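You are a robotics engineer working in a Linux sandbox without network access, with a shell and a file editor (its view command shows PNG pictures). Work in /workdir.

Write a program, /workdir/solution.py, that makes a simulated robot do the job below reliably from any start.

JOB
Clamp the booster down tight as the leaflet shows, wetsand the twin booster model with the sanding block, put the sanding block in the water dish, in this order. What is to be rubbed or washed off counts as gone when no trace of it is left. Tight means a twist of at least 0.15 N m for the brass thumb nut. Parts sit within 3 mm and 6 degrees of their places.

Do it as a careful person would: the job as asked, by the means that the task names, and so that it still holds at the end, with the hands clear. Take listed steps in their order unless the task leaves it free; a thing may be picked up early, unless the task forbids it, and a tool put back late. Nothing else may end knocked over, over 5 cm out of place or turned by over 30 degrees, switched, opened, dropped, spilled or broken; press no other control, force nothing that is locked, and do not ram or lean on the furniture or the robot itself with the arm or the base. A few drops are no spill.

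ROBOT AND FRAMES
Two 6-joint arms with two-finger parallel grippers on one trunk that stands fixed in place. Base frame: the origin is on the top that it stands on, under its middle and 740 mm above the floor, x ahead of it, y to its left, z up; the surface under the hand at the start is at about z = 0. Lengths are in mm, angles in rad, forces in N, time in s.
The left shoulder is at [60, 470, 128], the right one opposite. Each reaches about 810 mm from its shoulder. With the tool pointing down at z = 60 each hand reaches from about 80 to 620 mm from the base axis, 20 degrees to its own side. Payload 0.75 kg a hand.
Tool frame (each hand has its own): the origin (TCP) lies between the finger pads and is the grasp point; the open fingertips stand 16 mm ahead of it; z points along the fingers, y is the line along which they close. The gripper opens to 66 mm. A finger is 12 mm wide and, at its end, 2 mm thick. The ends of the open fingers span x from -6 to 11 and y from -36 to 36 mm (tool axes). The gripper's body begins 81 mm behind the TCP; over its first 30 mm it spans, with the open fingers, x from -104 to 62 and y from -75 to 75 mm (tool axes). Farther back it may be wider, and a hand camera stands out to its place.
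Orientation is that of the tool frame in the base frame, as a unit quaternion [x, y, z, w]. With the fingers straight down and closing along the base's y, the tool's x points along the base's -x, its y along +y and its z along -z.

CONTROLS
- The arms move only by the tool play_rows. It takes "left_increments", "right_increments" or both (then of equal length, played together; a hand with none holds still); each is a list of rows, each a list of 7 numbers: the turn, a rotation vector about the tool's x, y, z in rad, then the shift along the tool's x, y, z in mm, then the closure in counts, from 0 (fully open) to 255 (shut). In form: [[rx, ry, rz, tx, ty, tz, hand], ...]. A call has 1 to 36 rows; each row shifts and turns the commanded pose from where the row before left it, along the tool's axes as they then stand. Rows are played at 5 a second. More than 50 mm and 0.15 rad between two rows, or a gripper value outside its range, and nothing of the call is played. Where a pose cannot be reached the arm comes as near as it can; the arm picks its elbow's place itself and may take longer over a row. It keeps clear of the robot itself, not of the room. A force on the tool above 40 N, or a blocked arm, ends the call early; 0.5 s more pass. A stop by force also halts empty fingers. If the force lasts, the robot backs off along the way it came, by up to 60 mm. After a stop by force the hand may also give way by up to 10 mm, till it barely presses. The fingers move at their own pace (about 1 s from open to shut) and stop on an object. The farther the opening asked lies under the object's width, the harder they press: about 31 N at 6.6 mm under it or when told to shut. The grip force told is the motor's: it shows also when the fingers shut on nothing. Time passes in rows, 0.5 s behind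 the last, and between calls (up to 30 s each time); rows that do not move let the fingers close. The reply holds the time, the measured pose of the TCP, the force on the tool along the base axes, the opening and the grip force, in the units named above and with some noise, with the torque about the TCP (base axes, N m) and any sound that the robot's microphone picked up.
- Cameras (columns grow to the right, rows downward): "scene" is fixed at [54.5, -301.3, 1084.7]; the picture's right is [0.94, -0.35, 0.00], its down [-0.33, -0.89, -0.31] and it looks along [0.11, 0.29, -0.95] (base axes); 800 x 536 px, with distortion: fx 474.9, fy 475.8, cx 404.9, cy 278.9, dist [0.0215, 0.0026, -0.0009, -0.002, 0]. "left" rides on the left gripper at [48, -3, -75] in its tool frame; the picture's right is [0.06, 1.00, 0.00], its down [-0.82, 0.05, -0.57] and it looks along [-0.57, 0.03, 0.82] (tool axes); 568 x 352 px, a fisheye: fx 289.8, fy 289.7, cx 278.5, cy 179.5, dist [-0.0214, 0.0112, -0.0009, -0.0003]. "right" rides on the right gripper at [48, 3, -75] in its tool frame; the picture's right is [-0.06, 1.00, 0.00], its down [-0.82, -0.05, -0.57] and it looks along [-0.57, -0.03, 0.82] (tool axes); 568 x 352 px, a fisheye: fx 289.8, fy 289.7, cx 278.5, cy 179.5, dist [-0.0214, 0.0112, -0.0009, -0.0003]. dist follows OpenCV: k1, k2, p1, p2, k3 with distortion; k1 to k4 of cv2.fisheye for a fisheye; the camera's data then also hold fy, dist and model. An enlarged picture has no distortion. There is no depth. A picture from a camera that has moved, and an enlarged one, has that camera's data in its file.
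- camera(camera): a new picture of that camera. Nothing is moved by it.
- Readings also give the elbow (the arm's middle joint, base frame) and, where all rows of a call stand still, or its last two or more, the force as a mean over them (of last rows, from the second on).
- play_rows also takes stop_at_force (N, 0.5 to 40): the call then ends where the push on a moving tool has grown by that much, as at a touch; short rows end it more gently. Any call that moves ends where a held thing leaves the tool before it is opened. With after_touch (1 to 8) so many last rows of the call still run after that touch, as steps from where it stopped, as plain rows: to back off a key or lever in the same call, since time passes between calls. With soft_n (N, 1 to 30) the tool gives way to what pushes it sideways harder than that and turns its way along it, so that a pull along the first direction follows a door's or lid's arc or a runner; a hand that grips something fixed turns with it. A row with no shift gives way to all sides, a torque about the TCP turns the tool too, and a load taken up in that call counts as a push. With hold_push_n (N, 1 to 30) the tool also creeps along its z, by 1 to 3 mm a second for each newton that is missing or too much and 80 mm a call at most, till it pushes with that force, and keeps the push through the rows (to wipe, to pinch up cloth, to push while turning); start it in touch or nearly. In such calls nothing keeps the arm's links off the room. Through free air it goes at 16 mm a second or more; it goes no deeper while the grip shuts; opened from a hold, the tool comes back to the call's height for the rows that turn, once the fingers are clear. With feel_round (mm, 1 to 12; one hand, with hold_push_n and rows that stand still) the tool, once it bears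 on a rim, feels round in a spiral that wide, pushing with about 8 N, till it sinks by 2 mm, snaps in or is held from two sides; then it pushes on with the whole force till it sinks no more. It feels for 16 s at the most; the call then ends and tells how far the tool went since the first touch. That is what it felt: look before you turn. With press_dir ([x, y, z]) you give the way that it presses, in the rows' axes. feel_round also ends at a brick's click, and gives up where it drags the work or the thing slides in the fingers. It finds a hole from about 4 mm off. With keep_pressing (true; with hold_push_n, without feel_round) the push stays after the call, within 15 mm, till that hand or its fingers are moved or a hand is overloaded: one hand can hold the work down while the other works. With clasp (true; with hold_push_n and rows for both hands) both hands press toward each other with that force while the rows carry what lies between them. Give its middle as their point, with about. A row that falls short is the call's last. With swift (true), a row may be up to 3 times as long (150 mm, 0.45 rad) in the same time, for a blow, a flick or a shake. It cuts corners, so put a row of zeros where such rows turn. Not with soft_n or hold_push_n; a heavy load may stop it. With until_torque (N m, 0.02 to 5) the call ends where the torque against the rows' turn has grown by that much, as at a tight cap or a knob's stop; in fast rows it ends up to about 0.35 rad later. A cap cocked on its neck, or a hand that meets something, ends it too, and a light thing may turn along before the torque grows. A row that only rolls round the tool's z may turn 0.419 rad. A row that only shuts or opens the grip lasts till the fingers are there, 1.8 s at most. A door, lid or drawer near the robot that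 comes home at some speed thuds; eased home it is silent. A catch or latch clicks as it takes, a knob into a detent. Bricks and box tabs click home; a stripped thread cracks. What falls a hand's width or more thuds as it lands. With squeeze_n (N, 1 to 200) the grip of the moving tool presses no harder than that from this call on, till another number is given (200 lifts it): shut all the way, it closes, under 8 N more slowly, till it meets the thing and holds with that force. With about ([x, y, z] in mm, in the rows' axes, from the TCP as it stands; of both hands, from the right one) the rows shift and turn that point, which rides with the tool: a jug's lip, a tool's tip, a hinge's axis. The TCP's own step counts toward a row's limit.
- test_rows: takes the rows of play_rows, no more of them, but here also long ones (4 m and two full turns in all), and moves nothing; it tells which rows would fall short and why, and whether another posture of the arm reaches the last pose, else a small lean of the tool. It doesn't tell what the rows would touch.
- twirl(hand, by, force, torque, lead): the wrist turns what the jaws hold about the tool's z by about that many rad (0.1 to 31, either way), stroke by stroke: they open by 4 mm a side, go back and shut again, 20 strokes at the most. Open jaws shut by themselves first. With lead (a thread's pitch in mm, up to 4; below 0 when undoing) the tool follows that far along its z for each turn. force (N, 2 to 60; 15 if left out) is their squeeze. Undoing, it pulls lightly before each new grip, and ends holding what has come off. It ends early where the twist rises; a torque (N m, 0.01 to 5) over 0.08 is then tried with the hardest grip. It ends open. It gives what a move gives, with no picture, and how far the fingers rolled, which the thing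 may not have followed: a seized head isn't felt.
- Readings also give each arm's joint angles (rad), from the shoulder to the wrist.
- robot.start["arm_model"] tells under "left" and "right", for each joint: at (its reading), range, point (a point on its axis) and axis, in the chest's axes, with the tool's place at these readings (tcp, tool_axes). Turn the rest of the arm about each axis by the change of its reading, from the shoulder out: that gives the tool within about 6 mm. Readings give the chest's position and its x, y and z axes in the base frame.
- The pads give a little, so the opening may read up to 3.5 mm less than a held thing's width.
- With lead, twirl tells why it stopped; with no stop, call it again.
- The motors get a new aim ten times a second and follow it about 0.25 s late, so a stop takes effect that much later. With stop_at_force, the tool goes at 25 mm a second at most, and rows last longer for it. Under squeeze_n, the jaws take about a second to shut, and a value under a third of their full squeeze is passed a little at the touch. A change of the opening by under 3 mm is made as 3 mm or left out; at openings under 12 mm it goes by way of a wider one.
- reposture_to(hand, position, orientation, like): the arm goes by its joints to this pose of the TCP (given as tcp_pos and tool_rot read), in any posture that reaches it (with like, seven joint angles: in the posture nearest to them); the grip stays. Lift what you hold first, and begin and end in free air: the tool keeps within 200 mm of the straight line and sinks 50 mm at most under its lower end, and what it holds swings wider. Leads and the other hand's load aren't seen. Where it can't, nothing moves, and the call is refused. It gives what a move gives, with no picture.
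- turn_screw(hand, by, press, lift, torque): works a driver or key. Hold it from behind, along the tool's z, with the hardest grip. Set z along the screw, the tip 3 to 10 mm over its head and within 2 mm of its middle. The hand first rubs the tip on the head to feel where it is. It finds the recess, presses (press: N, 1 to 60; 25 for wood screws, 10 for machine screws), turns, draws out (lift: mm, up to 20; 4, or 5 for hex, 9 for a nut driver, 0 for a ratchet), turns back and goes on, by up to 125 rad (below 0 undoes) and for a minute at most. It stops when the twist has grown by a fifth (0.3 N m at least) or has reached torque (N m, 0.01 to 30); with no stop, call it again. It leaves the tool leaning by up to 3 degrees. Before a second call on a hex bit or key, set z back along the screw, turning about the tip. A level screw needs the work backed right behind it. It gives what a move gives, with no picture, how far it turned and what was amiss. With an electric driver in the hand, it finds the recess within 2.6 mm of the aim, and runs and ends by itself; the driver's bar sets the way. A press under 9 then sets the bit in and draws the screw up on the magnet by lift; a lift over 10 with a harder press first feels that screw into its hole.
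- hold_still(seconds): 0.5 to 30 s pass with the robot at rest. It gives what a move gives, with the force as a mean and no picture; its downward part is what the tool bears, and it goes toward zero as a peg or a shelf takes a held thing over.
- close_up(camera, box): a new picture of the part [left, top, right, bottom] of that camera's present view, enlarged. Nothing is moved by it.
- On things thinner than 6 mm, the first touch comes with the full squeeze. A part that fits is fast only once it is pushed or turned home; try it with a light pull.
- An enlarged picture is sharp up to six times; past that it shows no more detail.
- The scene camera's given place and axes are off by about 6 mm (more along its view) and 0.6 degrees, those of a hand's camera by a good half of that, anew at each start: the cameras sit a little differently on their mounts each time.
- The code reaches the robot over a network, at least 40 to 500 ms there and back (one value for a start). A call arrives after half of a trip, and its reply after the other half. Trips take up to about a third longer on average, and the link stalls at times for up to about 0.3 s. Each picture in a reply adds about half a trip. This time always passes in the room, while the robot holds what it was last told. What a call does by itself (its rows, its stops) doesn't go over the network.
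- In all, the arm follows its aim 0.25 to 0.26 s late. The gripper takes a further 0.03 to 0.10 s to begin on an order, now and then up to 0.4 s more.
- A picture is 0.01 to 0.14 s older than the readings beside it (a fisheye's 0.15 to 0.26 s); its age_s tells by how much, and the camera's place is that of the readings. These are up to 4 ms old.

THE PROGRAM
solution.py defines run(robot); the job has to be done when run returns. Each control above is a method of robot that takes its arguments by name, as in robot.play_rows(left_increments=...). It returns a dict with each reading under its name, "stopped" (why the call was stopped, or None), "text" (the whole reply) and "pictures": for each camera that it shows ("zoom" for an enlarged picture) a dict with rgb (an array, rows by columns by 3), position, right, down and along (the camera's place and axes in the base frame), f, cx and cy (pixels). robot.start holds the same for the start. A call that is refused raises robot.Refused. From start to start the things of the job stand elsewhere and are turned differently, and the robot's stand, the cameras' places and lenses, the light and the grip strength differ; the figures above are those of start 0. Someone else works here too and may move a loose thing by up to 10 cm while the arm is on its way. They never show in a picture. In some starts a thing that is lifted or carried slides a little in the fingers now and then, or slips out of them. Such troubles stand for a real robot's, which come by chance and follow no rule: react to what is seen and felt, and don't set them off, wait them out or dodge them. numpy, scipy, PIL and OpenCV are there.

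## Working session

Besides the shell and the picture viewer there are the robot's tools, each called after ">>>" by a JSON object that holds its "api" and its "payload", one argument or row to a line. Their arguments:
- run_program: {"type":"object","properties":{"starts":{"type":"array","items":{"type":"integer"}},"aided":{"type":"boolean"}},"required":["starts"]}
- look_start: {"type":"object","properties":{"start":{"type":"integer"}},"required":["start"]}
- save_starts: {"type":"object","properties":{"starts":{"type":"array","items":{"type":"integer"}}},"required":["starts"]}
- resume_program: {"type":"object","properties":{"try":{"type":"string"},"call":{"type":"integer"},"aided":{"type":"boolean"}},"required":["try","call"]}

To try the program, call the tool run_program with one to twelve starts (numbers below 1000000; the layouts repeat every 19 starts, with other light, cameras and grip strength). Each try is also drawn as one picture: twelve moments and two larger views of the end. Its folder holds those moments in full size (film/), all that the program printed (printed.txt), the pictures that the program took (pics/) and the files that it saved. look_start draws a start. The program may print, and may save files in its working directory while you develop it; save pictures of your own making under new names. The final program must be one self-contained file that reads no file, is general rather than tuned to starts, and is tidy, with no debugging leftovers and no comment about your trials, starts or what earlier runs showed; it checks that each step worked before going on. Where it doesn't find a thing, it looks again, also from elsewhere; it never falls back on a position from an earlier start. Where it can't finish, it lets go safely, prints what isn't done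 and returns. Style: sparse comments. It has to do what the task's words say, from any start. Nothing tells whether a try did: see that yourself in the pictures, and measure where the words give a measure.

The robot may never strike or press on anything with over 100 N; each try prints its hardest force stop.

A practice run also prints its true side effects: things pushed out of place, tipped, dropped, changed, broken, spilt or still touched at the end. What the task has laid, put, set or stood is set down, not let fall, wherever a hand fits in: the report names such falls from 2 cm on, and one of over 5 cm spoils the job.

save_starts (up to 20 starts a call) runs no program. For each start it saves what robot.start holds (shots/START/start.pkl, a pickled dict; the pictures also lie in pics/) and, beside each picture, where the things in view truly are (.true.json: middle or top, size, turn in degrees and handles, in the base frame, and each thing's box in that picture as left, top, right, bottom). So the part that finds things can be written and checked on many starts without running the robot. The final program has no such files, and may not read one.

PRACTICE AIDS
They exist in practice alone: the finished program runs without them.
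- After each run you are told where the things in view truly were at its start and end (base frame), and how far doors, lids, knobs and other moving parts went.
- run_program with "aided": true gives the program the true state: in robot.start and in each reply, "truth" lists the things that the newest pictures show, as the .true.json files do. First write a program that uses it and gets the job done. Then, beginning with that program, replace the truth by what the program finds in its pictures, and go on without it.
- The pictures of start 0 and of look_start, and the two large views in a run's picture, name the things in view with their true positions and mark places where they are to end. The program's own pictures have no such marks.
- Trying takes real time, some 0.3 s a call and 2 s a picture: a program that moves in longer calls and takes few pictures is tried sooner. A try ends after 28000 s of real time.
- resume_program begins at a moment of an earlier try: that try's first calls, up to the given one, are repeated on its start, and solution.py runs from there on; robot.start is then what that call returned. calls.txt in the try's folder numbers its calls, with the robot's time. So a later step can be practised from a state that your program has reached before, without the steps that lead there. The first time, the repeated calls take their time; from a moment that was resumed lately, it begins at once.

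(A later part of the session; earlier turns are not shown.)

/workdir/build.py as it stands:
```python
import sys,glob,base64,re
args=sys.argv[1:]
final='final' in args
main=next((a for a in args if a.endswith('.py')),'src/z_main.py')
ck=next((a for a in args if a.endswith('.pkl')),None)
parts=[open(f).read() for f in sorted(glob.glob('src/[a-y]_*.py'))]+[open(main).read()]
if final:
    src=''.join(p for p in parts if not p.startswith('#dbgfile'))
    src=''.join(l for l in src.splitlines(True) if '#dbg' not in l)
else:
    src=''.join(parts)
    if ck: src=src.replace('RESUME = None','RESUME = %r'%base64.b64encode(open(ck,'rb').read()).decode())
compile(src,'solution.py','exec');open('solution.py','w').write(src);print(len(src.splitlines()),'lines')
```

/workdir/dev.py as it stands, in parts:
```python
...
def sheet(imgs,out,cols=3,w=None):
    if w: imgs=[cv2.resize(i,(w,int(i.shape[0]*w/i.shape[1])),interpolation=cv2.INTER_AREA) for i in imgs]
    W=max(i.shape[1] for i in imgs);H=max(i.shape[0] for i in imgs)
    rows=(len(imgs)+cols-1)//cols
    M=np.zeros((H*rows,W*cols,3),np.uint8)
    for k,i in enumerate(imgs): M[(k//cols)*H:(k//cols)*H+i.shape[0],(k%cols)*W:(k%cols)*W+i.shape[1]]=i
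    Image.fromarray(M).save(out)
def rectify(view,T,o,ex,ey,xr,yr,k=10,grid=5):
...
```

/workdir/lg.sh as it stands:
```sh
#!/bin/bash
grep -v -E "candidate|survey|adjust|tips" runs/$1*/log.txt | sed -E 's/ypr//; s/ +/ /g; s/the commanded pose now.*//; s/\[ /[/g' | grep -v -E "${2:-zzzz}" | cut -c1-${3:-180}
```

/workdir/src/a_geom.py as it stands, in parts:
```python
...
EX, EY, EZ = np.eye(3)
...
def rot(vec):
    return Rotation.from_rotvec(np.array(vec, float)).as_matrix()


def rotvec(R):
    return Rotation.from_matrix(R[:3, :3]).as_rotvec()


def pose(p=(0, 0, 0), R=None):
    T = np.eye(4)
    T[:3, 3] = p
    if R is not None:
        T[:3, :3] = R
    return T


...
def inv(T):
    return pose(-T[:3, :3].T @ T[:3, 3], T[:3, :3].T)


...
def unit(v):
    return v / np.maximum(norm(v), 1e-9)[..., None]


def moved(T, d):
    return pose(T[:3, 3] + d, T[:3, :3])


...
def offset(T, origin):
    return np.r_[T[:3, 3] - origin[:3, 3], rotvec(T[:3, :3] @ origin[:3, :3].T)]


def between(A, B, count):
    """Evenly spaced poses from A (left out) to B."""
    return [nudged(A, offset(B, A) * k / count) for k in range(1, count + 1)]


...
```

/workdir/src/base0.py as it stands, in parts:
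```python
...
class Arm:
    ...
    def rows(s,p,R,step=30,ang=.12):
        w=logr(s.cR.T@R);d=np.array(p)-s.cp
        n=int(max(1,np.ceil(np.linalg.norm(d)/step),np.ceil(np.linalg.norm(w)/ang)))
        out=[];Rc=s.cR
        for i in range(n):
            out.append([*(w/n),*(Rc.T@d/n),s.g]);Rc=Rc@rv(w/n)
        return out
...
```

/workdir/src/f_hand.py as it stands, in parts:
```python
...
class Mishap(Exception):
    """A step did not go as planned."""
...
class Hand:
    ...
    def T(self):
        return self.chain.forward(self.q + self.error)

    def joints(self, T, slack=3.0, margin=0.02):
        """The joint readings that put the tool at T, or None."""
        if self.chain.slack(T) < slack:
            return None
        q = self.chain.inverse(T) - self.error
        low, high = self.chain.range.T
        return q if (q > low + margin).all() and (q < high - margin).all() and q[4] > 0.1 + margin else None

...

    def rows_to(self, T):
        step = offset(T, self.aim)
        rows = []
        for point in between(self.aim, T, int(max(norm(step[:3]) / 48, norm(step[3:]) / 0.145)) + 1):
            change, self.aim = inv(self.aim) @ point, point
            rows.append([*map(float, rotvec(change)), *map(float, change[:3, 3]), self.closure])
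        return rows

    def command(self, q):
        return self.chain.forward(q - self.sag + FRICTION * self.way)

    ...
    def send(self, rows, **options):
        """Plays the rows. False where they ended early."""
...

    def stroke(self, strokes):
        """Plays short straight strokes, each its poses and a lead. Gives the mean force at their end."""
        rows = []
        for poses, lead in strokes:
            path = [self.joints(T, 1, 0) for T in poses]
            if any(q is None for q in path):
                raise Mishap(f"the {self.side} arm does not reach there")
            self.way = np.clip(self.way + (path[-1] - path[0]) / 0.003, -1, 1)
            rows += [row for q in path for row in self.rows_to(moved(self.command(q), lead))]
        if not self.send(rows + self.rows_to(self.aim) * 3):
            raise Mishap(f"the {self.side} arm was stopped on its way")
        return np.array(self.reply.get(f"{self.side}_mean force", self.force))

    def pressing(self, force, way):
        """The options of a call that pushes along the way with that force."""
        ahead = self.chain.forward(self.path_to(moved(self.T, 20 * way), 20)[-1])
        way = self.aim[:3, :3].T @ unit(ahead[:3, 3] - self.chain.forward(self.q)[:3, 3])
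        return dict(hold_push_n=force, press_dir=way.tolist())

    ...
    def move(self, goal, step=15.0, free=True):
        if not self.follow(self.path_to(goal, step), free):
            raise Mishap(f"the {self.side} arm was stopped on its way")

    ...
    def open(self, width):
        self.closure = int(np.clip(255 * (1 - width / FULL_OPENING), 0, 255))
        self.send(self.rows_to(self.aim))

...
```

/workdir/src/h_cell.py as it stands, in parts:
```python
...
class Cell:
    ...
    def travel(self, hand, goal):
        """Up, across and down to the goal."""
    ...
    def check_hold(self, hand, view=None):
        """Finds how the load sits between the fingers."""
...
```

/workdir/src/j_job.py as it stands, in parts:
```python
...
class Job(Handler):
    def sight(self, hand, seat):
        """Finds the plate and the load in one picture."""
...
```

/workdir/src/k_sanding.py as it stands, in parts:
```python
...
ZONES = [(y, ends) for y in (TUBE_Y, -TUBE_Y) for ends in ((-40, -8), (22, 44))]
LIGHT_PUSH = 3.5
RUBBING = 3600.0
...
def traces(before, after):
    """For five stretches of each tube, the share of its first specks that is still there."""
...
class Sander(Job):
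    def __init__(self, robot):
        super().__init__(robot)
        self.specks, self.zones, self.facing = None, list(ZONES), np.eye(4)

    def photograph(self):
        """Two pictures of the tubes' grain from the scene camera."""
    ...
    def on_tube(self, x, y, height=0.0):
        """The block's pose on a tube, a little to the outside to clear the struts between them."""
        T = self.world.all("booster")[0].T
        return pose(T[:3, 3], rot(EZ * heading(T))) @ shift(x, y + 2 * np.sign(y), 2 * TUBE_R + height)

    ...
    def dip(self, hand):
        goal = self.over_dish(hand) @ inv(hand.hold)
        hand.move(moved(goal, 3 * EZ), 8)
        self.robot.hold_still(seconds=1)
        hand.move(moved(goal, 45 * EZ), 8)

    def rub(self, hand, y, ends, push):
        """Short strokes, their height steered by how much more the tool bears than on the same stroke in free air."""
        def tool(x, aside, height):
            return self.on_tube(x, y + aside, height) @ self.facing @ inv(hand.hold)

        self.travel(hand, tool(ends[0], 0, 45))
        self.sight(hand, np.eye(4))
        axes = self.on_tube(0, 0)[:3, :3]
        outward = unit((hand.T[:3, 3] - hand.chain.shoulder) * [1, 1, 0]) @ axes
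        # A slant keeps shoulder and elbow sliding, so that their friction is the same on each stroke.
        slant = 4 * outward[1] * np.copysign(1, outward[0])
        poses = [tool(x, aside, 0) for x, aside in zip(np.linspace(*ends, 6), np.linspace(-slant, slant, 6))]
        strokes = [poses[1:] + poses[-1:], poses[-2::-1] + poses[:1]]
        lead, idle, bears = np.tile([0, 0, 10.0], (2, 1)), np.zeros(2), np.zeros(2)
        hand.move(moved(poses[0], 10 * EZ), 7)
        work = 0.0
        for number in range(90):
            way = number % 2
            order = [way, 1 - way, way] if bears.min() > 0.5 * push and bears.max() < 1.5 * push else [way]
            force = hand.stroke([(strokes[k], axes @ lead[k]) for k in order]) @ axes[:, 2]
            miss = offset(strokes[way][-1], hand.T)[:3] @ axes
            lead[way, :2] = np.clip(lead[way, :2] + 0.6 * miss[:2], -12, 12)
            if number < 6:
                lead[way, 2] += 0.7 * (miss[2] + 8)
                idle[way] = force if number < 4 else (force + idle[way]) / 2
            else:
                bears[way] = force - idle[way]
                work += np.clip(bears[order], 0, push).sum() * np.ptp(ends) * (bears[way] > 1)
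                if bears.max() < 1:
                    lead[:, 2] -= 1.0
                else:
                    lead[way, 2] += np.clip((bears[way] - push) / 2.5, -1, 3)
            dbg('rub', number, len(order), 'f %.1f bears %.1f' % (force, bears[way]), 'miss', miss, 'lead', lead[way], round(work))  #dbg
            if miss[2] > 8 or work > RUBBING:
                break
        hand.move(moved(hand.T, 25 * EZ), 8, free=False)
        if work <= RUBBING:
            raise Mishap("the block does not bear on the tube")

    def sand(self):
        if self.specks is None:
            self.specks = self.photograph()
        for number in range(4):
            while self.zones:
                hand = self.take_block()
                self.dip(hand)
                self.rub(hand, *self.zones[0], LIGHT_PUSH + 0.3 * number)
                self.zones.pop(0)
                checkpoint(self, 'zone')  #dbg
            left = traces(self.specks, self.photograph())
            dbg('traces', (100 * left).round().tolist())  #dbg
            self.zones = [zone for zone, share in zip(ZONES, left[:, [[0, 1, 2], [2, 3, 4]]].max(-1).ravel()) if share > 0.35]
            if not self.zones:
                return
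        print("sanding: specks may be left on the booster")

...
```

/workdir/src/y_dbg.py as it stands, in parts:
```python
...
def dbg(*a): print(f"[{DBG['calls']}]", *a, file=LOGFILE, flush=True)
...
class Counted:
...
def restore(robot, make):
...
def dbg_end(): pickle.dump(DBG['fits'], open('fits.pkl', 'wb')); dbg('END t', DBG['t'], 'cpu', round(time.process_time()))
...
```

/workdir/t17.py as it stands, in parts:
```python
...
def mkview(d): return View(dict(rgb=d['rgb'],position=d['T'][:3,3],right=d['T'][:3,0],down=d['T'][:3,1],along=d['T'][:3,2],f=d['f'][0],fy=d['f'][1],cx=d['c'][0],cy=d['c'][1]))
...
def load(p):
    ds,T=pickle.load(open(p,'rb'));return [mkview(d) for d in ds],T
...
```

```bash
cd /workdir && python - <<'E'
p='/workdir/src/f_hand.py';s=open(p).read()
old=s[s.index("            change, self.aim = inv(self.aim) @ point, point"):s.index("        return rows\n\n    def command")]
s=s.replace(old,'''            change = inv(self.aim) @ point
            spin, way = rotvec(change).round(3), change[:3, 3].round(1)
            self.aim = self.aim @ pose(way, rot(spin))
            rows.append([*spin.tolist(), *way.tolist(), self.closure])
''')
s=s.replace('''    def rows_to(self, T):
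''','''    def rows_to(self, T):
        """Rows are rounded as the robot rounds them, so that the commanded pose stays known."""
''')
open(p,'w').write(s)
p='/workdir/src/k_sanding.py';s=open(p).read()
a=s.index('    def rub(self');b=s.index('    def sand(self)')
s=s[:a]+'''    def rub(self, hand, y, ends, push):
        """Draws the block toward the shoulder again and again: pushed the other way, a soft arm digs in."""
        def tool(x, aside=0.0, height=0.0):
            return self.on_tube(x, y + aside, height) @ self.facing @ inv(hand.hold)

        self.travel(hand, tool(np.mean(ends), height=45))
        self.sight(hand, np.eye(4))
        inward = unit((hand.chain.shoulder - hand.T[:3, 3]) * [1, 1, 0]) @ self.on_tube(0, 0)[:3, :3]
        # The slant keeps shoulder and elbow sliding, so that their friction is the same on each stroke.
        track = np.linspace(*(ends if inward[0] > 0 else ends[::-1]), 6), np.linspace(-4, 4, 6) * inward[1]
        poses = [tool(*spot) for spot in zip(*track)]
        back, draw = [poses[i] for i in (4, 2, 0, 0)], poses[1:] + poses[-1:]
        hand.move(moved(poses[-1], 10 * EZ), 7)
        back_lead, lead, idle = 9 * EZ, 9 * EZ, []
        for _ in range(3):
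            hand.stroke([(back, back_lead)])
            back_lead = back_lead + 0.7 * (offset(back[-1], hand.T)[:3] + 8 * EZ)
            idle.append(hand.stroke([(draw, lead)])[2])
            lead = lead + 0.7 * (offset(draw[-1], hand.T)[:3] + 8 * EZ)
        work, height, bears = 0.0, 8.0, 0.0
        for _ in range(50):
            lead = lead + EZ * (-1.5 if bears < 1 else np.clip((bears - push) / 2.5, -1, 3))
            count = 3 if abs(bears - push) < 1.2 else 1
            bears = hand.stroke([(back, back_lead + (height - 6) * EZ), (draw, lead)] * count)[2] - np.mean(idle[1:])
            miss = offset(draw[-1], hand.T)[:3]
            lead, height = lead + miss * [0.5, 0.5, 0], -miss[2]
            work += count * np.ptp(ends) * min(bears, push) * (bears > 1)
            dbg('rub', _, count, 'bears %.1f' % bears, 'miss', miss, 'lead', lead, round(work))  #dbg
            if height < -8 or work > RUBBING:
                break
        hand.move(moved(hand.T, 25 * EZ), 8, free=False)
        if work <= RUBBING:
            raise Mishap("the block does not bear on the tube")

'''+s[b:]
open(p,'w').write(s)
E
cat > exp7.py <<'E'
def run(robot):
    global RUBBING
    robot=Counted(robot)
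    try:
        c=restore(robot,Sander)
        c.facing=c.flip
        hand=next(h for h in c.hands if h.load)
        hand.aim_known=False
        hand.hold=inv(hand.grasp.T);c.check_hold(hand)
        B=c.photograph()
        for zone,push in zip(ZONES,(3.5,6,8,11)):
            RUBBING=3000
            c.dip(hand);c.rub(hand,*zone,push)
        dbg((100*traces(B,c.photograph())).round().tolist())
    finally: dbg_end()
E
python build.py exp7.py runs/025_start1/ck_586.pkl
```

```text
1790 lines
```

>>> {"api": "resume_program", "payload": {
  "try": "025_start1",
  "call": 586
}}

```text
start 1: the program crashed; ended at 1759 s after 119 calls; force stops 0; side effects: booster broken; wet block is still touched; picture: runs/034_start1/film.png
truly, at the start (base frame, mm): cradle plate middle [275.0, -152.0, 51.0], turned 1.0 degrees; twin booster model middle [425.0, 200.0, 24.0], turned -90.0 degrees; blue saddle middle [242.0, 98.0, 19.0], turned -47.0 degrees; blue saddle middle [265.0, 174.0, 19.0], turned -89.0 degrees; blue saddle middle [272.0, 239.0, 19.0], turned -153.0 degrees; orange clamp bar middle [155.0, 215.0, 11.0], turned -32.0 degrees; orange clamp bar middle [243.0, 351.0, 15.0], turned 36.0 degrees; brass thumb nut middle [487.0, 4.0, 16.0], turned -114.0 degrees; brass thumb nut middle [425.0, -386.0, 16.0], turned -151.0 degrees; sanding block middle [120.0, -261.0, 12.0], turned 139.0 degrees; wet dish top [260.0, -376.0, 13.0], turned -22.0 degrees; sanding board middle [360.0, -50.0, 4.0], turned -90.0 degrees; water dish middle [260.0, -376.0, 24.0], turned -22.0 degrees; cradle leaflet middle [635.0, -50.0, 133.0], turned -90.0 degrees
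truly, at the end (base frame, mm): cradle plate middle [271.0, -171.0, 51.0], turned 3.0 degrees; twin booster model middle [-8850.0, 1150.0, -60723.0], turned -178.0 degrees; blue saddle middle [272.0, -172.0, 33.0], turned -178.0 degrees; blue saddle middle [180.0, -177.0, 32.0], turned -177.0 degrees; blue saddle middle [366.0, -167.0, 34.0], turned -177.0 degrees; orange clamp bar middle [174.0, -177.0, 73.0], turned 91.0 degrees; orange clamp bar middle [367.0, -167.0, 73.0], turned 4.0 degrees; brass thumb nut middle [177.0, -176.0, 91.0], turned -98.0 degrees; brass thumb nut middle [364.0, -165.0, 92.0], turned 115.0 degrees; sanding block middle [277.0, -134.0, 89.0], turned -178.0 degrees; wet dish top [259.0, -376.0, 13.0], turned -22.0 degrees; sanding board middle [360.0, -50.0, 4.0], turned -90.0 degrees; folded blue t-shirt middle [387.0, 540.0, 31.0], turned -89.0 degrees; folded blue t-shirt middle [397.0, 544.0, 10.0], turned -91.0 degrees; water dish middle [259.0, -376.0, 24.0], turned -22.0 degrees; cradle leaflet middle [635.0, -50.0, 133.0], turned -90.0 degrees
Traceback (most recent call last):
  File "solution.py", line 1788, in run
    c.dip(hand);c.rub(hand,*zone,push)
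                ~~~~~^^^^^^^^^^^^^^^^^
  File "solution.py", line 1695, in rub
    raise Mishap("the block does not bear on the tube")
<run_path>.Mishap: the block does not bear on the tube
```

```bash
cd /workdir; ./lg.sh 034 "fit (block|dish)" 130 | sed -E 's/ rub//; s/bears //; s/miss //; s/lead //'; cat runs/034*/printed.txt | tail -5 | cut -c1-300
```

```text
[593] fit plate 0.65/0.35 [275. -156.8 12.9] [1.4 -0.9 -0.3] moved [-0.3 -0.1 2.6]
[605] fit plate 0.85/0.17 [275. -156.1 7.6] [1.3 -1.2 -0.1] moved [-0.3 0.6 -2.7]
[613] 0 1 -0.0 [0.6 -0.3 -7.5] [0. -1.1 6.5] 0
[614] 1 1 -0.3 [0.5 -0.2 -5.4] [0.2 -1.2 5. ] 0
[615] 2 1 -0.1 [-0.4 -0.5 -4.1] [0.1 -1.5 3.5] 0
[616] 3 1 -0.0 [-0.5 0.2 -2.9] [-0.2 -1.4 2. ] 0
[617] 4 1 0.2 [-0.1 -0.1 -1.6] [-0.2 -1.4 0.5] 0
[618] 5 1 2.2 [-2.8 1. -1.8] [-1.6 -0.9 -1. ] 70
[619] 6 1 1.1 [-0.3 -0.4 -1.7] [-1.7 -1.1 -1.6] 104
[620] 7 1 2.2 [-0.5 1.4 -1.8] [-2. -0.4 -2.5] 173
[621] 8 1 2.8 [-0.8 0.4 -1.8] [-2.4 -0.2 -3.1] 265
[622] 9 3 2.9 [-1.2 -1.5 -1.7] [-3. -0.9 -3.3] 543
[623] 10 3 3.0 [0.4 -0.7 -1.3] [-2.8 -1.3 -3.6] 827
[624] 11 3 4.1 [-1.8 0.5 -1.2] [-3.7 -1. -3.8] 1163
[625] 12 3 3.1 [1.1 -0.2 -1.2] [-3.1 -1.1 -3.5] 1458
[626] 13 3 2.8 [-0.6 0.4 -1. ] [-3.4 -0.9 -3.7] 1725
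[627] 14 3 3.9 [-0.5 -0.6 -0.9] [-3.7 -1.2 -4. ] 2061
[628] 15 3 3.1 [-0.4 0.5 -0.7] [-3.9 -0.9 -3.8] 2359
[629] 16 3 3.0 [0.7 -0.2 -0.4] [-3.5 -1. -4. ] 2651
[630] 17 3 4.2 [-1. 0.4 -0.4] [-4. -0.8 -4.2] 2987
[631] 18 3 3.0 [-0.2 -0.5 -0.3] [-4.2 -1. -3.9] 3280
[644] fit plate 0.92/0.15 [276.2 -156.2 8. ] [1.4 -0.9 -0.1] moved [1.2 -0.1 0.4]
[652] 0 1 0.1 [0.6 0.5 -6.1] [-0.1 -1.5 4.9] 0
[653] 1 1 -0.0 [0.1 0.3 -4.8] [-0.1 -1.4 3.4] 0
[654] 2 1 -0.4 [0.4 -0.1 -3. ] [0.1 -1.4 1.9] 0
[655] 3 1 0.0 [0.2 -0.4 -1.1] [0.2 -1.6 0.4] 0
[656] 4 1 0.9 [-0.4 0.4 -0.9] [0. -1.4 -1.1] 0
[657] 5 1 1.8 [-0.9 0.7 -0.6] [-0.4 -1. -2.6] 40
[658] 6 1 2.9 [-1.7 -0.7 -0.6] [-1.3 -1.4 -3.6] 104
[659] 7 1 4.8 [-2.9 -0.5 -0.7] [-2.7 -1.7 -4.6] 209
[660] 8 1 4.8 [-1.6 -0.2 -0.6] [-3.5 -1.8 -5.1] 315
[661] 9 3 4.8 [-1.3 -0.4 -0.5] [-4.2 -2. -5.6] 633
[662] 10 3 6.0 [-1.1 0.4 -0.3] [-4.8 -1.8 -6.1] 1029
[663] 11 3 5.0 [0.3 -0.6 -0.1] [-4.6 -2.1 -6. ] 1362
[664] 12 3 5.6 [-1.5 -0.3 -0.1] [-5.4 -2.3 -6.4] 1730
[665] 13 3 5.8 [-0.9 -0.5 0.1] [-5.9 -2.5 -6.6] 2110
[666] 14 3 5.9 [1.2 0.4 0.6] [-5.3 -2.3 -6.7] 2501
[667] 15 3 5.0 [1.1 0.1 0.7] [-4.7 -2.3 -6.7] 2832
[668] 16 3 5.5 [-1. -0.7 0.7] [-5.2 -2.7 -7.1] 3197
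[681] fit plate 0.84/0.13 [277.1 -156.7 7.7] [1.4 -0.9 -0.3] moved [0.9 -0.5 -0.4]
[689] 0 1 -0.1 [-0.4 0.3 -6. ] [0.5 -0.9 9.6] 0
[690] 1 1 -0.1 [0.3 0.9 -5.3] [0.6 -0.5 8.1] 0
[691] 2 1 -0.1 [-0.6 0.8 -3.2] [0.3 -0.1 6.6] 0
[692] 3 1 0.0 [0.7 -0.7 -1.8] [0.7 -0.4 5.1] 0
[693] 4 1 0.3 [-0.9 0.7 -1.7] [0.2 -0.1 3.6] 0
[694] 5 1 2.2 [-2.9 -0.2 -1.9] [-1.2 -0.2 2.1] 70
[695] 6 1 2.9 [-3.7 -0.4 -1.8] [-3.1 -0.3 1.1] 164
[696] 7 1 3.5 [-0.3 1.2 -1.6] [-3.3 0.3 0.1] 275
[697] 8 1 4.5 [-1.6 -0.1 -1.7] [-4.1 0.2 -0.9] 419
[698] 9 1 5.5 [-2.2 -0.3 -1.5] [-5.2 0.1 -1.9] 594
[699] 10 1 6.0 [-1.8 0.3 -1.6] [-6.1 0.3 -2.9] 785
[700] 11 1 6.9 [-1.9 -1. -1.7] [-7. -0.2 -3.7] 1005
[701] 12 3 6.8 [-1.1 0.1 -1.5] [-7.5 -0.2 -4.1] 1661
[702] 13 3 7.7 [-1.4 0.2 -1.6] [-8.2 -0.1 -4.6] 2400
[703] 14 3 -0.3 [9. -0.4 6.6] [-3.7 -0.3 -4.7] 2400
[704] 15 1 -0.2 [4.9 0.1 9.1] [-1.3 -0.2 -6.2] 2400
[705] END t 1759.4 cpu 6
    c.dip(hand);c.rub(hand,*zone,push)
                ~~~~~^^^^^^^^^^^^^^^^^
  File "solution.py", line 1695, in rub
    raise Mishap("the block does not bear on the tube")
<run_path>.Mishap: the block does not bear on the tube
```

View /workdir/runs/034_start1/film.png

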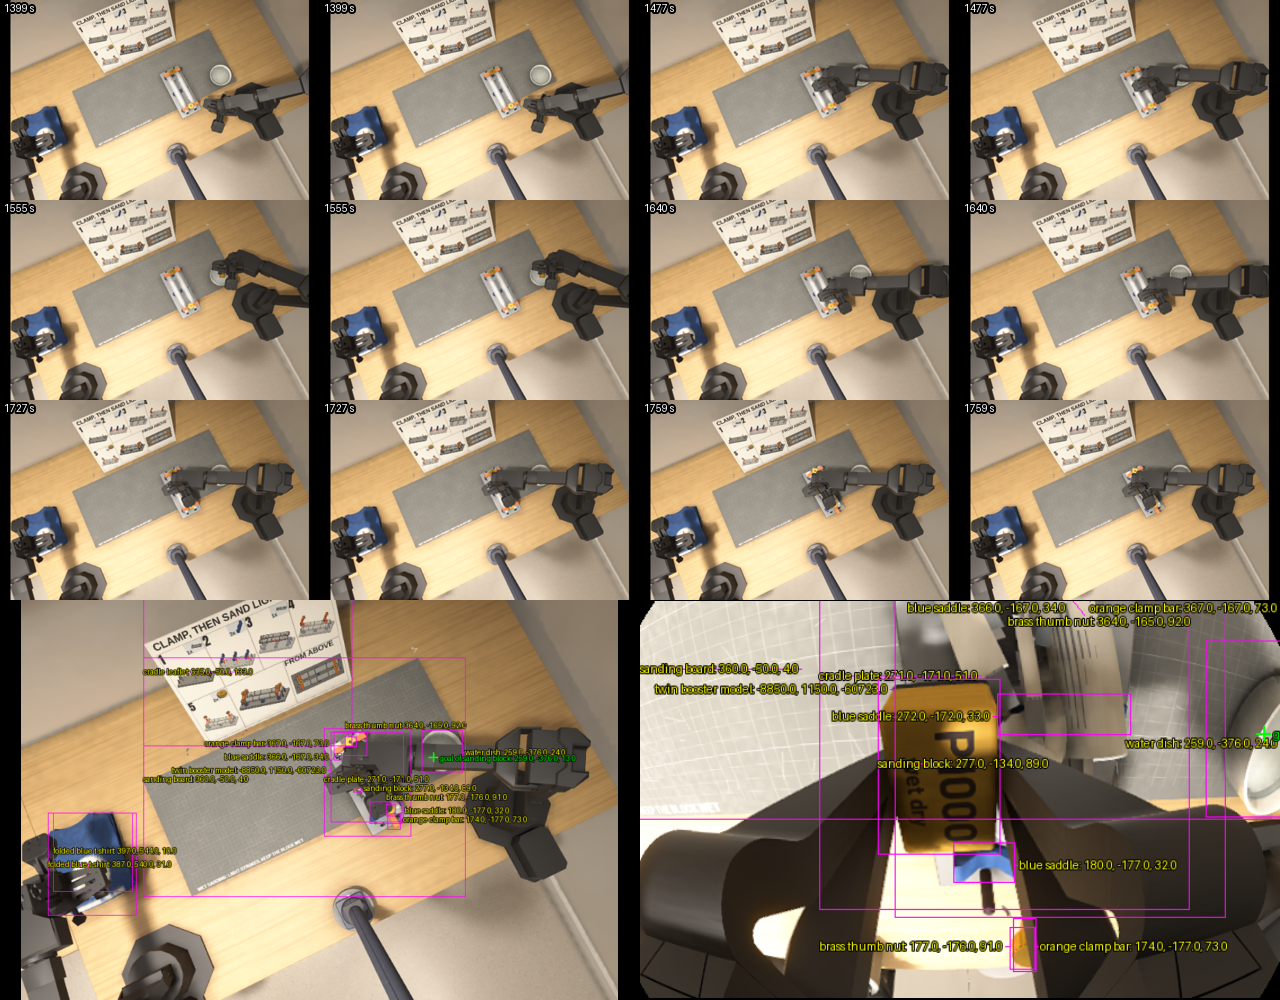

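```bash
cd /workdir && ./lg.sh 034 "rub|plate|dish" 130; ls runs/034*/ runs/034*/film | head -40; python - <<'E'
from dev import *
fs=sorted(glob.glob('runs/034*/film/*'))
print(fs[-4:])
E
```

```text
[587] fit block 0.89/0.76 hold [-1.2 0. -0.8 -0.1 -0. -0.1]
[597] fit block 0.94/0.77 hold [-1.2 -0. -0.7 -0.1 0.2 -0. ]
[605] fit block 0.83/0.77 hold [-1.3 -0. -0.8 -0.2 -0.1 -0. ]
[636] fit block 0.94/0.77 hold [-0.7 -0. -2.2 -0.1 0.7 -0.1]
[644] fit block 0.83/0.76 hold [-0.6 0. -2.2 -0.2 0.7 -0.1]
[673] fit block 0.94/0.77 hold [-0.2 -0.1 -3.7 -0. 1.6 -0.1]
[681] fit block 0.88/0.77 hold [-0.1 0. -3.7 -0.2 1.6 -0.1]
[705] END t 1759.4 cpu 6
runs/034_start1/:
calls.txt
film
film.png
fits.pkl
log.txt
pics
printed.txt
snap_593.pkl
solution.py

runs/034_start1/film:
00_1399s.png
01_1399s.png
02_1477s.png
03_1477s.png
04_1555s.png
05_1555s.png
06_1640s.png
07_1640s.png
08_1727s.png
09_1727s.png
10_1759s.png
11_1759s.png
['runs/034_start1/film/08_1727s.png', 'runs/034_start1/film/09_1727s.png', 'runs/034_start1/film/10_1759s.png', 'runs/034_start1/film/11_1759s.png']
```

```bash
cd /workdir && python - <<'E'
p='/workdir/src/f_hand.py';s=open(p).read()
old=s[s.index("    def stroke(self"):s.index("    def pressing(")]
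s=s.replace(old,'''    def stroke(self, strokes):
        """Plays short straight strokes, each given by its poses and a lead. Gives the mean force at their end."""
        rows = []
        for poses, lead in strokes:
            path = [self.joints(T, 1, 0) for T in poses]
            if any(q is None for q in path):
                raise Mishap(f"the {self.side} arm does not reach there")
            self.way = np.clip(self.way + (path[-1] - path[0]) / 0.003, -1, 1)
            aims = [moved(self.command(q), lead) for q in path]
            rows += [row for T in between(self.aim, aims[0], 2) + aims[1:] for row in self.rows_to(T)]
        if not self.send(rows + self.rows_to(self.aim) * 3):
            raise Mishap(f"the {self.side} arm was stopped on its way")
        return np.array(self.reply.get(f"{self.side}_mean force", self.force))

''')
open(p,'w').write(s)
p='/workdir/src/k_sanding.py';s=open(p).read()
a=s.index('    def rub(self');b=s.index('    def sand(self)')
s=s[:a]+'''    def rub(self, hand, y, ends, push):
        """Short strokes, their height steered by how much more the tool bears than on the same stroke in free air."""
        def tool(x, aside=0.0, height=0.0):
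            return self.on_tube(x, y + aside, height) @ self.facing @ inv(hand.hold)

        self.travel(hand, tool(np.mean(ends), height=45))
        self.sight(hand, np.eye(4))
        inward = unit((hand.chain.shoulder - hand.T[:3, 3]) * [1, 1, 0]) @ self.on_tube(0, 0)[:3, :3]
        # The slant keeps shoulder and elbow sliding, so that their friction is the same on each stroke.
        track = np.linspace(*(ends if inward[0] > 0 else ends[::-1]), 6), np.linspace(-4, 4, 6) * inward[1]
        poses = [tool(*spot) for spot in zip(*track)]
        # Pushed away from the shoulder, the block tends to dig in.
        strokes, pushes, gains = (poses, poses[::-1]), (push, push - 1), (0.4, 0.2)
        clear = (self.touch_height + 5) * EZ
        hand.move(moved(poses[0], clear + 2 * EZ), 7)
        leads, idle, bears, work = np.tile(clear + EZ, (2, 1)), np.zeros(2), np.zeros(2), 0.0
        for number in range(100):
            way = number % 2
            order = [way, 1 - way, way] if work > 500 and bears.max() < push + 2 else [way]
            force = hand.stroke([(strokes[k], leads[k]) for k in order])[2]
            miss = offset(strokes[way][-1], hand.T)[:3]
            if number < 6:
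                leads[way] += 0.7 * (miss + clear)
                idle[way] = force if number < 4 else (force + idle[way]) / 2
                continue
            bears[way] = force - idle[way]
            leads[way, :2] = np.clip(leads[way, :2] + 0.4 * miss[:2], -12, 12)
            if bears.max() < 1:
                leads[:, 2] -= 0.6
            else:
                leads[way, 2] += np.clip(gains[way] * (bears[way] - pushes[way]), -1, 3)
                work += np.clip(bears[order], 0, push).sum() * np.ptp(ends)
            dbg('rub', number, len(order), 'bears %.1f' % bears[way], 'miss', miss, 'lead', leads[way], round(work))  #dbg
            if miss[2] > 8 or work > RUBBING:
                break
        hand.move(moved(hand.T, 25 * EZ), 8, free=False)
        if work <= RUBBING:
            self.touch_height = 4.0
            raise Mishap("the block does not bear on the tube")
        self.touch_height = max(-miss[2], 0)

'''+s[b:]
s=s.replace("self.specks, self.zones, self.facing = None, list(ZONES), np.eye(4)","self.specks, self.zones = None, list(ZONES)\n        self.facing, self.touch_height = np.eye(4), 4.0")
s=s.replace("LIGHT_PUSH = 3.5","LIGHT_PUSH = 4.0")
open(p,'w').write(s)
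E
cat > exp7.py <<'E'
def run(robot):
    robot=Counted(robot)
    try:
        c=restore(robot,Sander)
        c.facing=c.flip
        hand=next(h for h in c.hands if h.load)
        hand.aim_known=False
        hand.hold=inv(hand.grasp.T);c.check_hold(hand)
        B=c.photograph()
        for zone,push in zip(ZONES,(4,4,6.5,8.5)):
            c.dip(hand);c.rub(hand,*zone,push)
        c.check_hold(hand)
        dbg((100*traces(B,c.photograph())).round().tolist())
    finally: dbg_end()
E
python build.py exp7.py runs/025_start1/ck_586.pkl
cat > rub.py <<'E'
import re,sys,glob
for f in sorted(glob.glob(f'runs/{sys.argv[1]}*/log.txt')):
    z=[];out=[]
    for l in open(f):
        m=re.search(r'rub (\d+) (\d) bears (\S+) miss \[(.*?)\] lead \[(.*?)\]',l)
        if m: z.append((int(m[1]),int(m[2]),float(m[3]),m[4].split(),m[5].split()))
        elif z:
            k=next((i for i,r in enumerate(z) if r[2]>1),0)
            print(f.split('/')[1][4:],'n',z[-1][0],'touch@',z[k][0],'h',z[k][3][2],z[-1][3][2],'lead',' '.join(z[-2][4]),'|',' '.join(z[-1][4]))
            for w in (0,1): print('   ',' '.join('%.0f'%max(r[2],0) for r in z[k:] if r[0]%2==w))
            z=[]
E
```

```text
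1798 lines
```

>>> {"api": "resume_program", "payload": {
  "try": "025_start1",
  "call": 586
}}

```text
start 1: the program ran to its end; ended at 1986 s after 212 calls; force stops 0; side effects: harm booked: primer damage (booster, law work: 0 to 1); wet block is still touched; picture: runs/035_start1/film.png
truly, at the start (base frame, mm): cradle plate middle [275.0, -152.0, 51.0], turned 1.0 degrees; twin booster model middle [425.0, 200.0, 24.0], turned -90.0 degrees; blue saddle middle [242.0, 98.0, 19.0], turned -47.0 degrees; blue saddle middle [265.0, 174.0, 19.0], turned -89.0 degrees; blue saddle middle [272.0, 239.0, 19.0], turned -153.0 degrees; orange clamp bar middle [155.0, 215.0, 11.0], turned -32.0 degrees; orange clamp bar middle [243.0, 351.0, 15.0], turned 36.0 degrees; brass thumb nut middle [487.0, 4.0, 16.0], turned -114.0 degrees; brass thumb nut middle [425.0, -386.0, 16.0], turned -151.0 degrees; sanding block middle [120.0, -261.0, 12.0], turned 139.0 degrees; wet dish top [260.0, -376.0, 13.0], turned -22.0 degrees; sanding board middle [360.0, -50.0, 4.0], turned -90.0 degrees; water dish middle [260.0, -376.0, 24.0], turned -22.0 degrees; cradle leaflet middle [635.0, -50.0, 133.0], turned -90.0 degrees
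truly, at the end (base frame, mm): cradle plate middle [274.0, -155.0, 51.0], turned 2.0 degrees; twin booster model middle [274.0, -155.0, 52.0], turned -178.0 degrees; blue saddle middle [275.0, -155.0, 33.0], turned -178.0 degrees; blue saddle middle [181.0, -158.0, 32.0], turned -178.0 degrees; blue saddle middle [369.0, -152.0, 34.0], turned -178.0 degrees; orange clamp bar middle [181.0, -158.0, 68.0], turned 1.0 degrees; orange clamp bar middle [369.0, -152.0, 70.0], turned 2.0 degrees; brass thumb nut middle [180.0, -158.0, 86.0], turned 167.0 degrees; brass thumb nut middle [368.0, -152.0, 88.0], turned 102.0 degrees; sanding block middle [277.0, -471.0, 185.0], turned 0.0 degrees; wet dish top [260.0, -376.0, 13.0], turned -22.0 degrees; water dish middle [260.0, -376.0, 24.0], turned -22.0 degrees; folded blue t-shirt middle [387.0, 540.0, 31.0], turned -89.0 degrees; folded blue t-shirt middle [397.0, 544.0, 10.0], turned -91.0 degrees
```

```bash
cd /workdir && python rub.py 035; ./lg.sh 035 "rub|plate|dish" 130; python - <<'E'
from dev import *
fs=sorted(glob.glob('runs/035*/snap_*'));ims=[]
for p in fs:
    ds,T,F=pickle.load(open(p,'rb'))
    from t17 import mkview
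    v=mkview(ds[0]);ims.append(rectify(v,F,(0,0,30),EX,EY,(-85,85),(-42,42),5,100))
sheet(ims,'v/m.png',1)
E
```

```text
start1 n 37 touch@ 19 h -2.4 -2.6 lead -3.5 -1.1 -1.9 | 2.8 -2.5 2.1
    0 2 3 2 3 4 3 4 4
    3 3 1 3 1 3 1 5 3 3
start1 n 43 touch@ 19 h -0.8 -0.8 lead -4.5 -1.8 -3.8 | 2.3 -1.6 0.8
    0 0 2 3 2 4 4 3 4 3 5 4
    6 2 3 3 5 3 3 2 2 2 5 3 3
start1 n 27 touch@ 15 h -2.4 -2.2 lead -5. 0.1 -4.4 | 4.3 -2.9 -0.2
    1 2 3 3 4 5
    3 4 4 5 5 7 6
start1 n 32 touch@ 15 h -2.4 -2.2 lead 6.2 -2.7 -1.6 | -6.1 -0.6 -6.1
    0 1 2 2 2 4 4 6 7
    1 3 3 7 7 4 6 7 9
[587] fit block 0.89/0.76 hold [-1.2 0. -0.8 -0.1 -0. -0.1]
[597] fit block 0.94/0.77 hold [-1.2 -0. -0.7 -0.1 0.1 -0. ]
[605] fit block 0.81/0.77 hold [-1.3 0. -0.8 -0.2 -0.1 -0. ]
[649] fit block 0.93/0.77 hold [-1.3 0. -0.8 -0.1 0.2 -0. ]
[657] fit block 0.82/0.77 hold [-1.2 0. -0.8 -0.2 0.2 -0. ]
[707] fit block 0.94/0.77 hold [-1.2 -0. -0.9 -0.1 0.5 -0. ]
[715] fit block 0.86/0.77 hold [-1.2 0.1 -0.9 -0.2 0.4 -0. ]
[749] fit block 0.94/0.77 hold [-1.2 -0. -0.9 -0.1 0.8 -0. ]
[757] fit block 0.87/0.77 hold [-1.1 -0.1 -1. 0.1 1.1 0.1]
[793] fit block 0.81/0.77 hold [-1.1 0. -1.1 -0.2 1.6 0. ]
[798] [[6.0, 3.0, 3.0, 3.0, 7.0], [13.0, 8.0, 9.0, 5.0, 8.0]]
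[798] END t 1985.6 cpu 8
```

View /workdir/v/m.png

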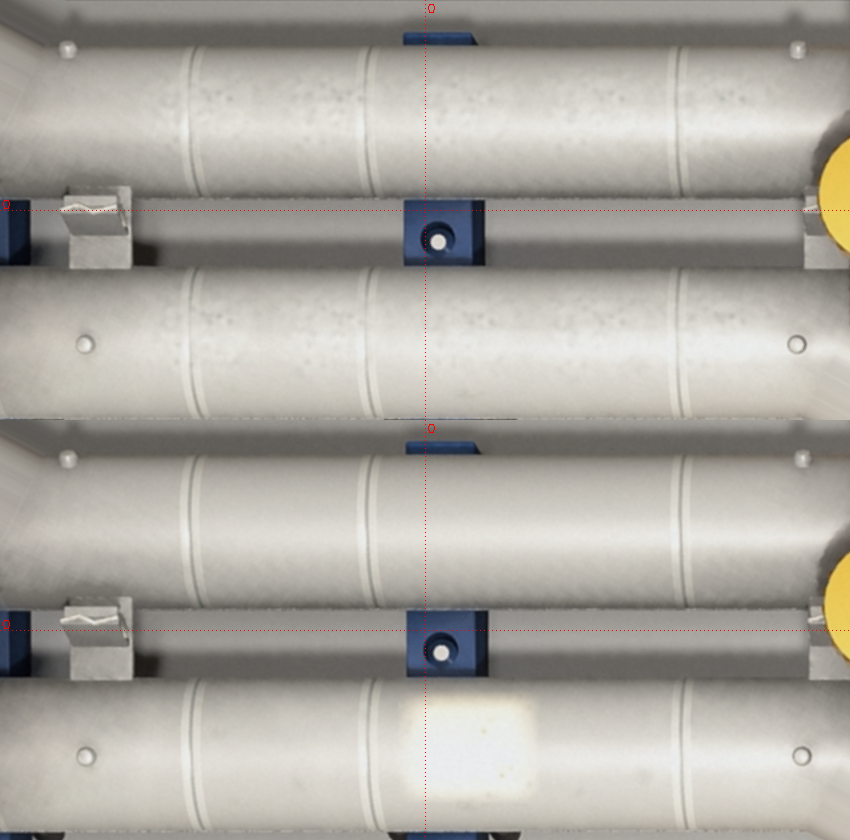

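```bash
cd /workdir && ./lg.sh 024 "opened|rose|resynced" 330 | tail -42
```

```text
[477] fit nut 0.74/0.58 hold [-0.1 0.2 -0.6 -0.4 -0.7 -0. ]
[479] l {'hold_push_n': 3} at [439.4 -57. 28.9] f [-2.4, 3.6, 3.9] gap 24.7 
[479] set down, above by -0.03742266864369981
[483] direct nut right 0 0.0
[491] fit nut 0.65/0.81 [442.2 -65.1 10.5] [3.8 0.1 0.5] moved [1.1 -4.9 2.6]
[493] fit nut 0.69/0.80 [442.2 -64.9 9.8] [2.9 0.2 0.6] moved [-0.1 -0.1 0.3]
[499] settle 4 [-0.2 -1.5 -0.9 -0. 0.1 0.1]
[500] r {'stop_at_force': 12} at [443. -64. 34.9] f [1.5, 0.6, 2.0] gap 42.1 
[503] shut 24.7 32.4 [0.9 1.4 -0.5]
[506] fit nut 0.78/0.57 hold [-0.2 0. -0.5 -0.3 -1.3 -0.1]
[510] fit nut 0.67/0.57 hold [0.1 0. -0.6 -0.2 -0.4 -0. ]
[510] fit plate 0.88/0.18 [277.1 -154.4 6.6] [0.7 -0.4 -0.1] moved [1.4 1.3 -4.4]
[512] fit nut 0.69/0.58 hold [-0. 0. -0.6 -0.2 -0.7 -0.1]
[512] fit plate 0.82/0.19 [277. -154.6 6.6] [0.7 -0.4 -0.1] moved [-0.1 -0.1 0. ]
[516] settle 3 [-0.2 -0.2 -0.6 -0.3 0.2 -0.2]
[517] r {'hold_push_n': 5} at [181. -155.3 106.9] f [-0.3, -0.8, 12.0] gap 24.7 
[517] pressed [-0.3 -0.1 10.2 -0.2 -0.1 -0.3]
[518] twirl [180.5 -156.3 105.7] 38.7 951.3 {'stopped': None, 't': 951.3, 'fingers rolled': 9.25, 'strokes': 8}
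[519] twirl [180.9 -156.7 104.6] 38.7 1012.5 {'stopped': None, 't': 1012.5, 'fingers rolled': 15.708, 'strokes': 6}
[525] fit nut 0.74/0.81 seat [-1. -3. 5.3 0.5 -0.5 -0.1]
[525] CHECKPOINT seat7 t 1087.2 cpu 7
[525] direct nut right 0 0.0
[530] fit nut 0.76/0.81 [425.4 -388.3 10. ] [5.7 -0. 0.3] moved [-3.3 2.9 1.9]
[532] fit nut 0.78/0.80 [425.6 -388. 9.9] [5.6 0. 0.8] moved [0.2 0.2 0.4]
[536] settle 2 [0.3 -0.6 0.6 0. -0.1 -0.1]
[537] r {'stop_at_force': 12} at [425.2 -388.2 32.8] f [1.0, -1.0, 2.3] gap 42.6 
[540] shut 25.0 31.8 [-0.6 0.6 -1.1]
[543] fit nut 0.83/0.58 hold [-0.5 0.1 -0.9 0.1 -0.8 0.1]
[547] fit nut 0.82/0.58 hold [-0.4 0.1 -1. 0.3 -0.8 -0.1]
[547] fit plate 0.78/0.17 [275.3 -156.6 10.5] [1.4 -1.4 -0.1] moved [-1.7 -2.1 3.9]
[549] fit nut 0.76/0.58 hold [-0.4 0.1 -1. 0.1 -0.7 0. ]
[549] fit plate 0.85/0.17 [275.3 -156.7 10.3] [1.4 -1.5 -0.2] moved [0. -0.1 -0.2]
[554] settle 4 [-0.1 0.1 0.9 0. -0. -0.1]
[555] r {'hold_push_n': 5} at [368.3 -154.3 108.2] f [-0.5, -1.0, 2.2] gap 24.7 
[555] pressed [0.3 -0. 5. 0. -0.2 -0.2]
[556] twirl [368.2 -154.2 108.9] 39.3 1197.5 {'stopped': None, 't': 1197.5, 'fingers rolled': 10.664, 'strokes': 9}
[557] twirl [368.2 -155.4 106.5] 65.8 1272.3 {'stopped': None, 't': 1272.3, 'fingers rolled': 15.882, 'strokes': 6}
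[563] fit nut 0.76/0.80 seat [0.9 0.2 0.1 0.6 0.3 0.1]
[563] CHECKPOINT seat8 t 1368.4 cpu 11
[567] [{'name': 'cradle plate', 'centre': [274.0, -155.0, 51.0], 'size': [260.0, 110.0, 88.0], 'yaw': 2.0, 'tilt': 1, 'foot_top_z': [5.0, 96.0]}, {'name': 'twin booster model', 'centre': [274.0, -156.0, 52.0], 'size': [222.0, 75.0, 33.0], 'yaw': -178.0, 'tilt': 1, 'foot_top_z': [34.0, 69.0]}, {'name': 'blue saddle', 'centre': [2
[569] CHECKPOINT parked t 1374.4 cpu 11
[569] END t 1374.4 cpu 11
```

```bash
cd /workdir && grep -h twirl runs/024*/log.txt runs/023*/log.txt | cut -c1-420; sed -n 515,526p runs/024*/calls.txt
```

```text
[518] twirl [ 180.5 -156.3  105.7] 38.7 951.3 {'stopped': None, 't': 951.3, 'fingers rolled': 9.25, 'strokes': 8}
[519] twirl [ 180.9 -156.7  104.6] 38.7 1012.5 {'stopped': None, 't': 1012.5, 'fingers rolled': 15.708, 'strokes': 6}
[520] twirl [ 180.6 -156.9  104. ] 38.5 1082.2 {'stopped': 'the twist at the wrist rose to the torque asked for', 't': 1082.2, 'fingers rolled': 13.456, 'strokes': 7}
[556] twirl [ 368.2 -154.2  108.9] 39.3 1197.5 {'stopped': None, 't': 1197.5, 'fingers rolled': 10.664, 'strokes': 9}
[557] twirl [ 368.2 -155.4  106.5] 65.8 1272.3 {'stopped': None, 't': 1272.3, 'fingers rolled': 15.882, 'strokes': 6}
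[558] twirl [ 362.  -159.2  105.8] 66.0 1363.5 {'stopped': 'the twist at the wrist rose to the torque asked for', 't': 1363.5, 'fingers rolled': 13.806, 'strokes': 7}
[521] twirl [-0.2  1.5 20.4] [-1.3, -1.2, 0.3] 66.0 946.0 ['fingers rolled: 6.301', 'strokes: 4'] [([180.0, -156.0, 92.0], -103.0), ([425.0, -386.0, 16.0], -151.0)]
[523] twirl [-0.1  0.2 17.1] [0.4, 1.7, -1.3] 58.8 982.0 ['fingers rolled: 6.301', 'strokes: 4'] [([180.0, -156.0, 91.0], -103.0), ([425.0, -386.0, 16.0], -151.0)]
[525] twirl [-0.1 -0.7 15.1] [-0.2, -1.0, -0.7] 38.7 1036.5 ['fingers rolled: 12.601', 'strokes: 6'] [([180.0, -156.0, 89.0], -104.0), ([425.0, -386.0, 16.0], -151.0)]
[527] twirl [-0.3 -0.  14. ] [0.2, -0.6, -0.1] 38.7 1088.8 ['fingers rolled: 12.601', 'strokes: 6'] [([180.0, -156.0, 87.0], -105.0), ([425.0, -386.0, 16.0], -151.0)]
[529] twirl [-1.6 -0.1 12.9] [-0.5, 0.8, 0.2] 38.5 1124.6 ['fingers rolled: 4.922', 'strokes: 5', 'stopped: it turns too hard, or the strokes slip, at about 0.37 N m'] [([179.0, -155.0, 86.0], -20.0), ([425.0, -386.0, 16.0], -151.0)]
515 887.0 s play_rows
516 888.9 s play_rows
517 892.1 s play_rows
518 951.3 s twirl
519 1012.5 s twirl
520 1082.2 s twirl
521 1083.5 s play_rows
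522 1084.2 s reposture_to
523 1085.6 s play_rows
524 1087.2 s play_rows
525 1087.2 s close_up
526 1088.5 s play_rows
```

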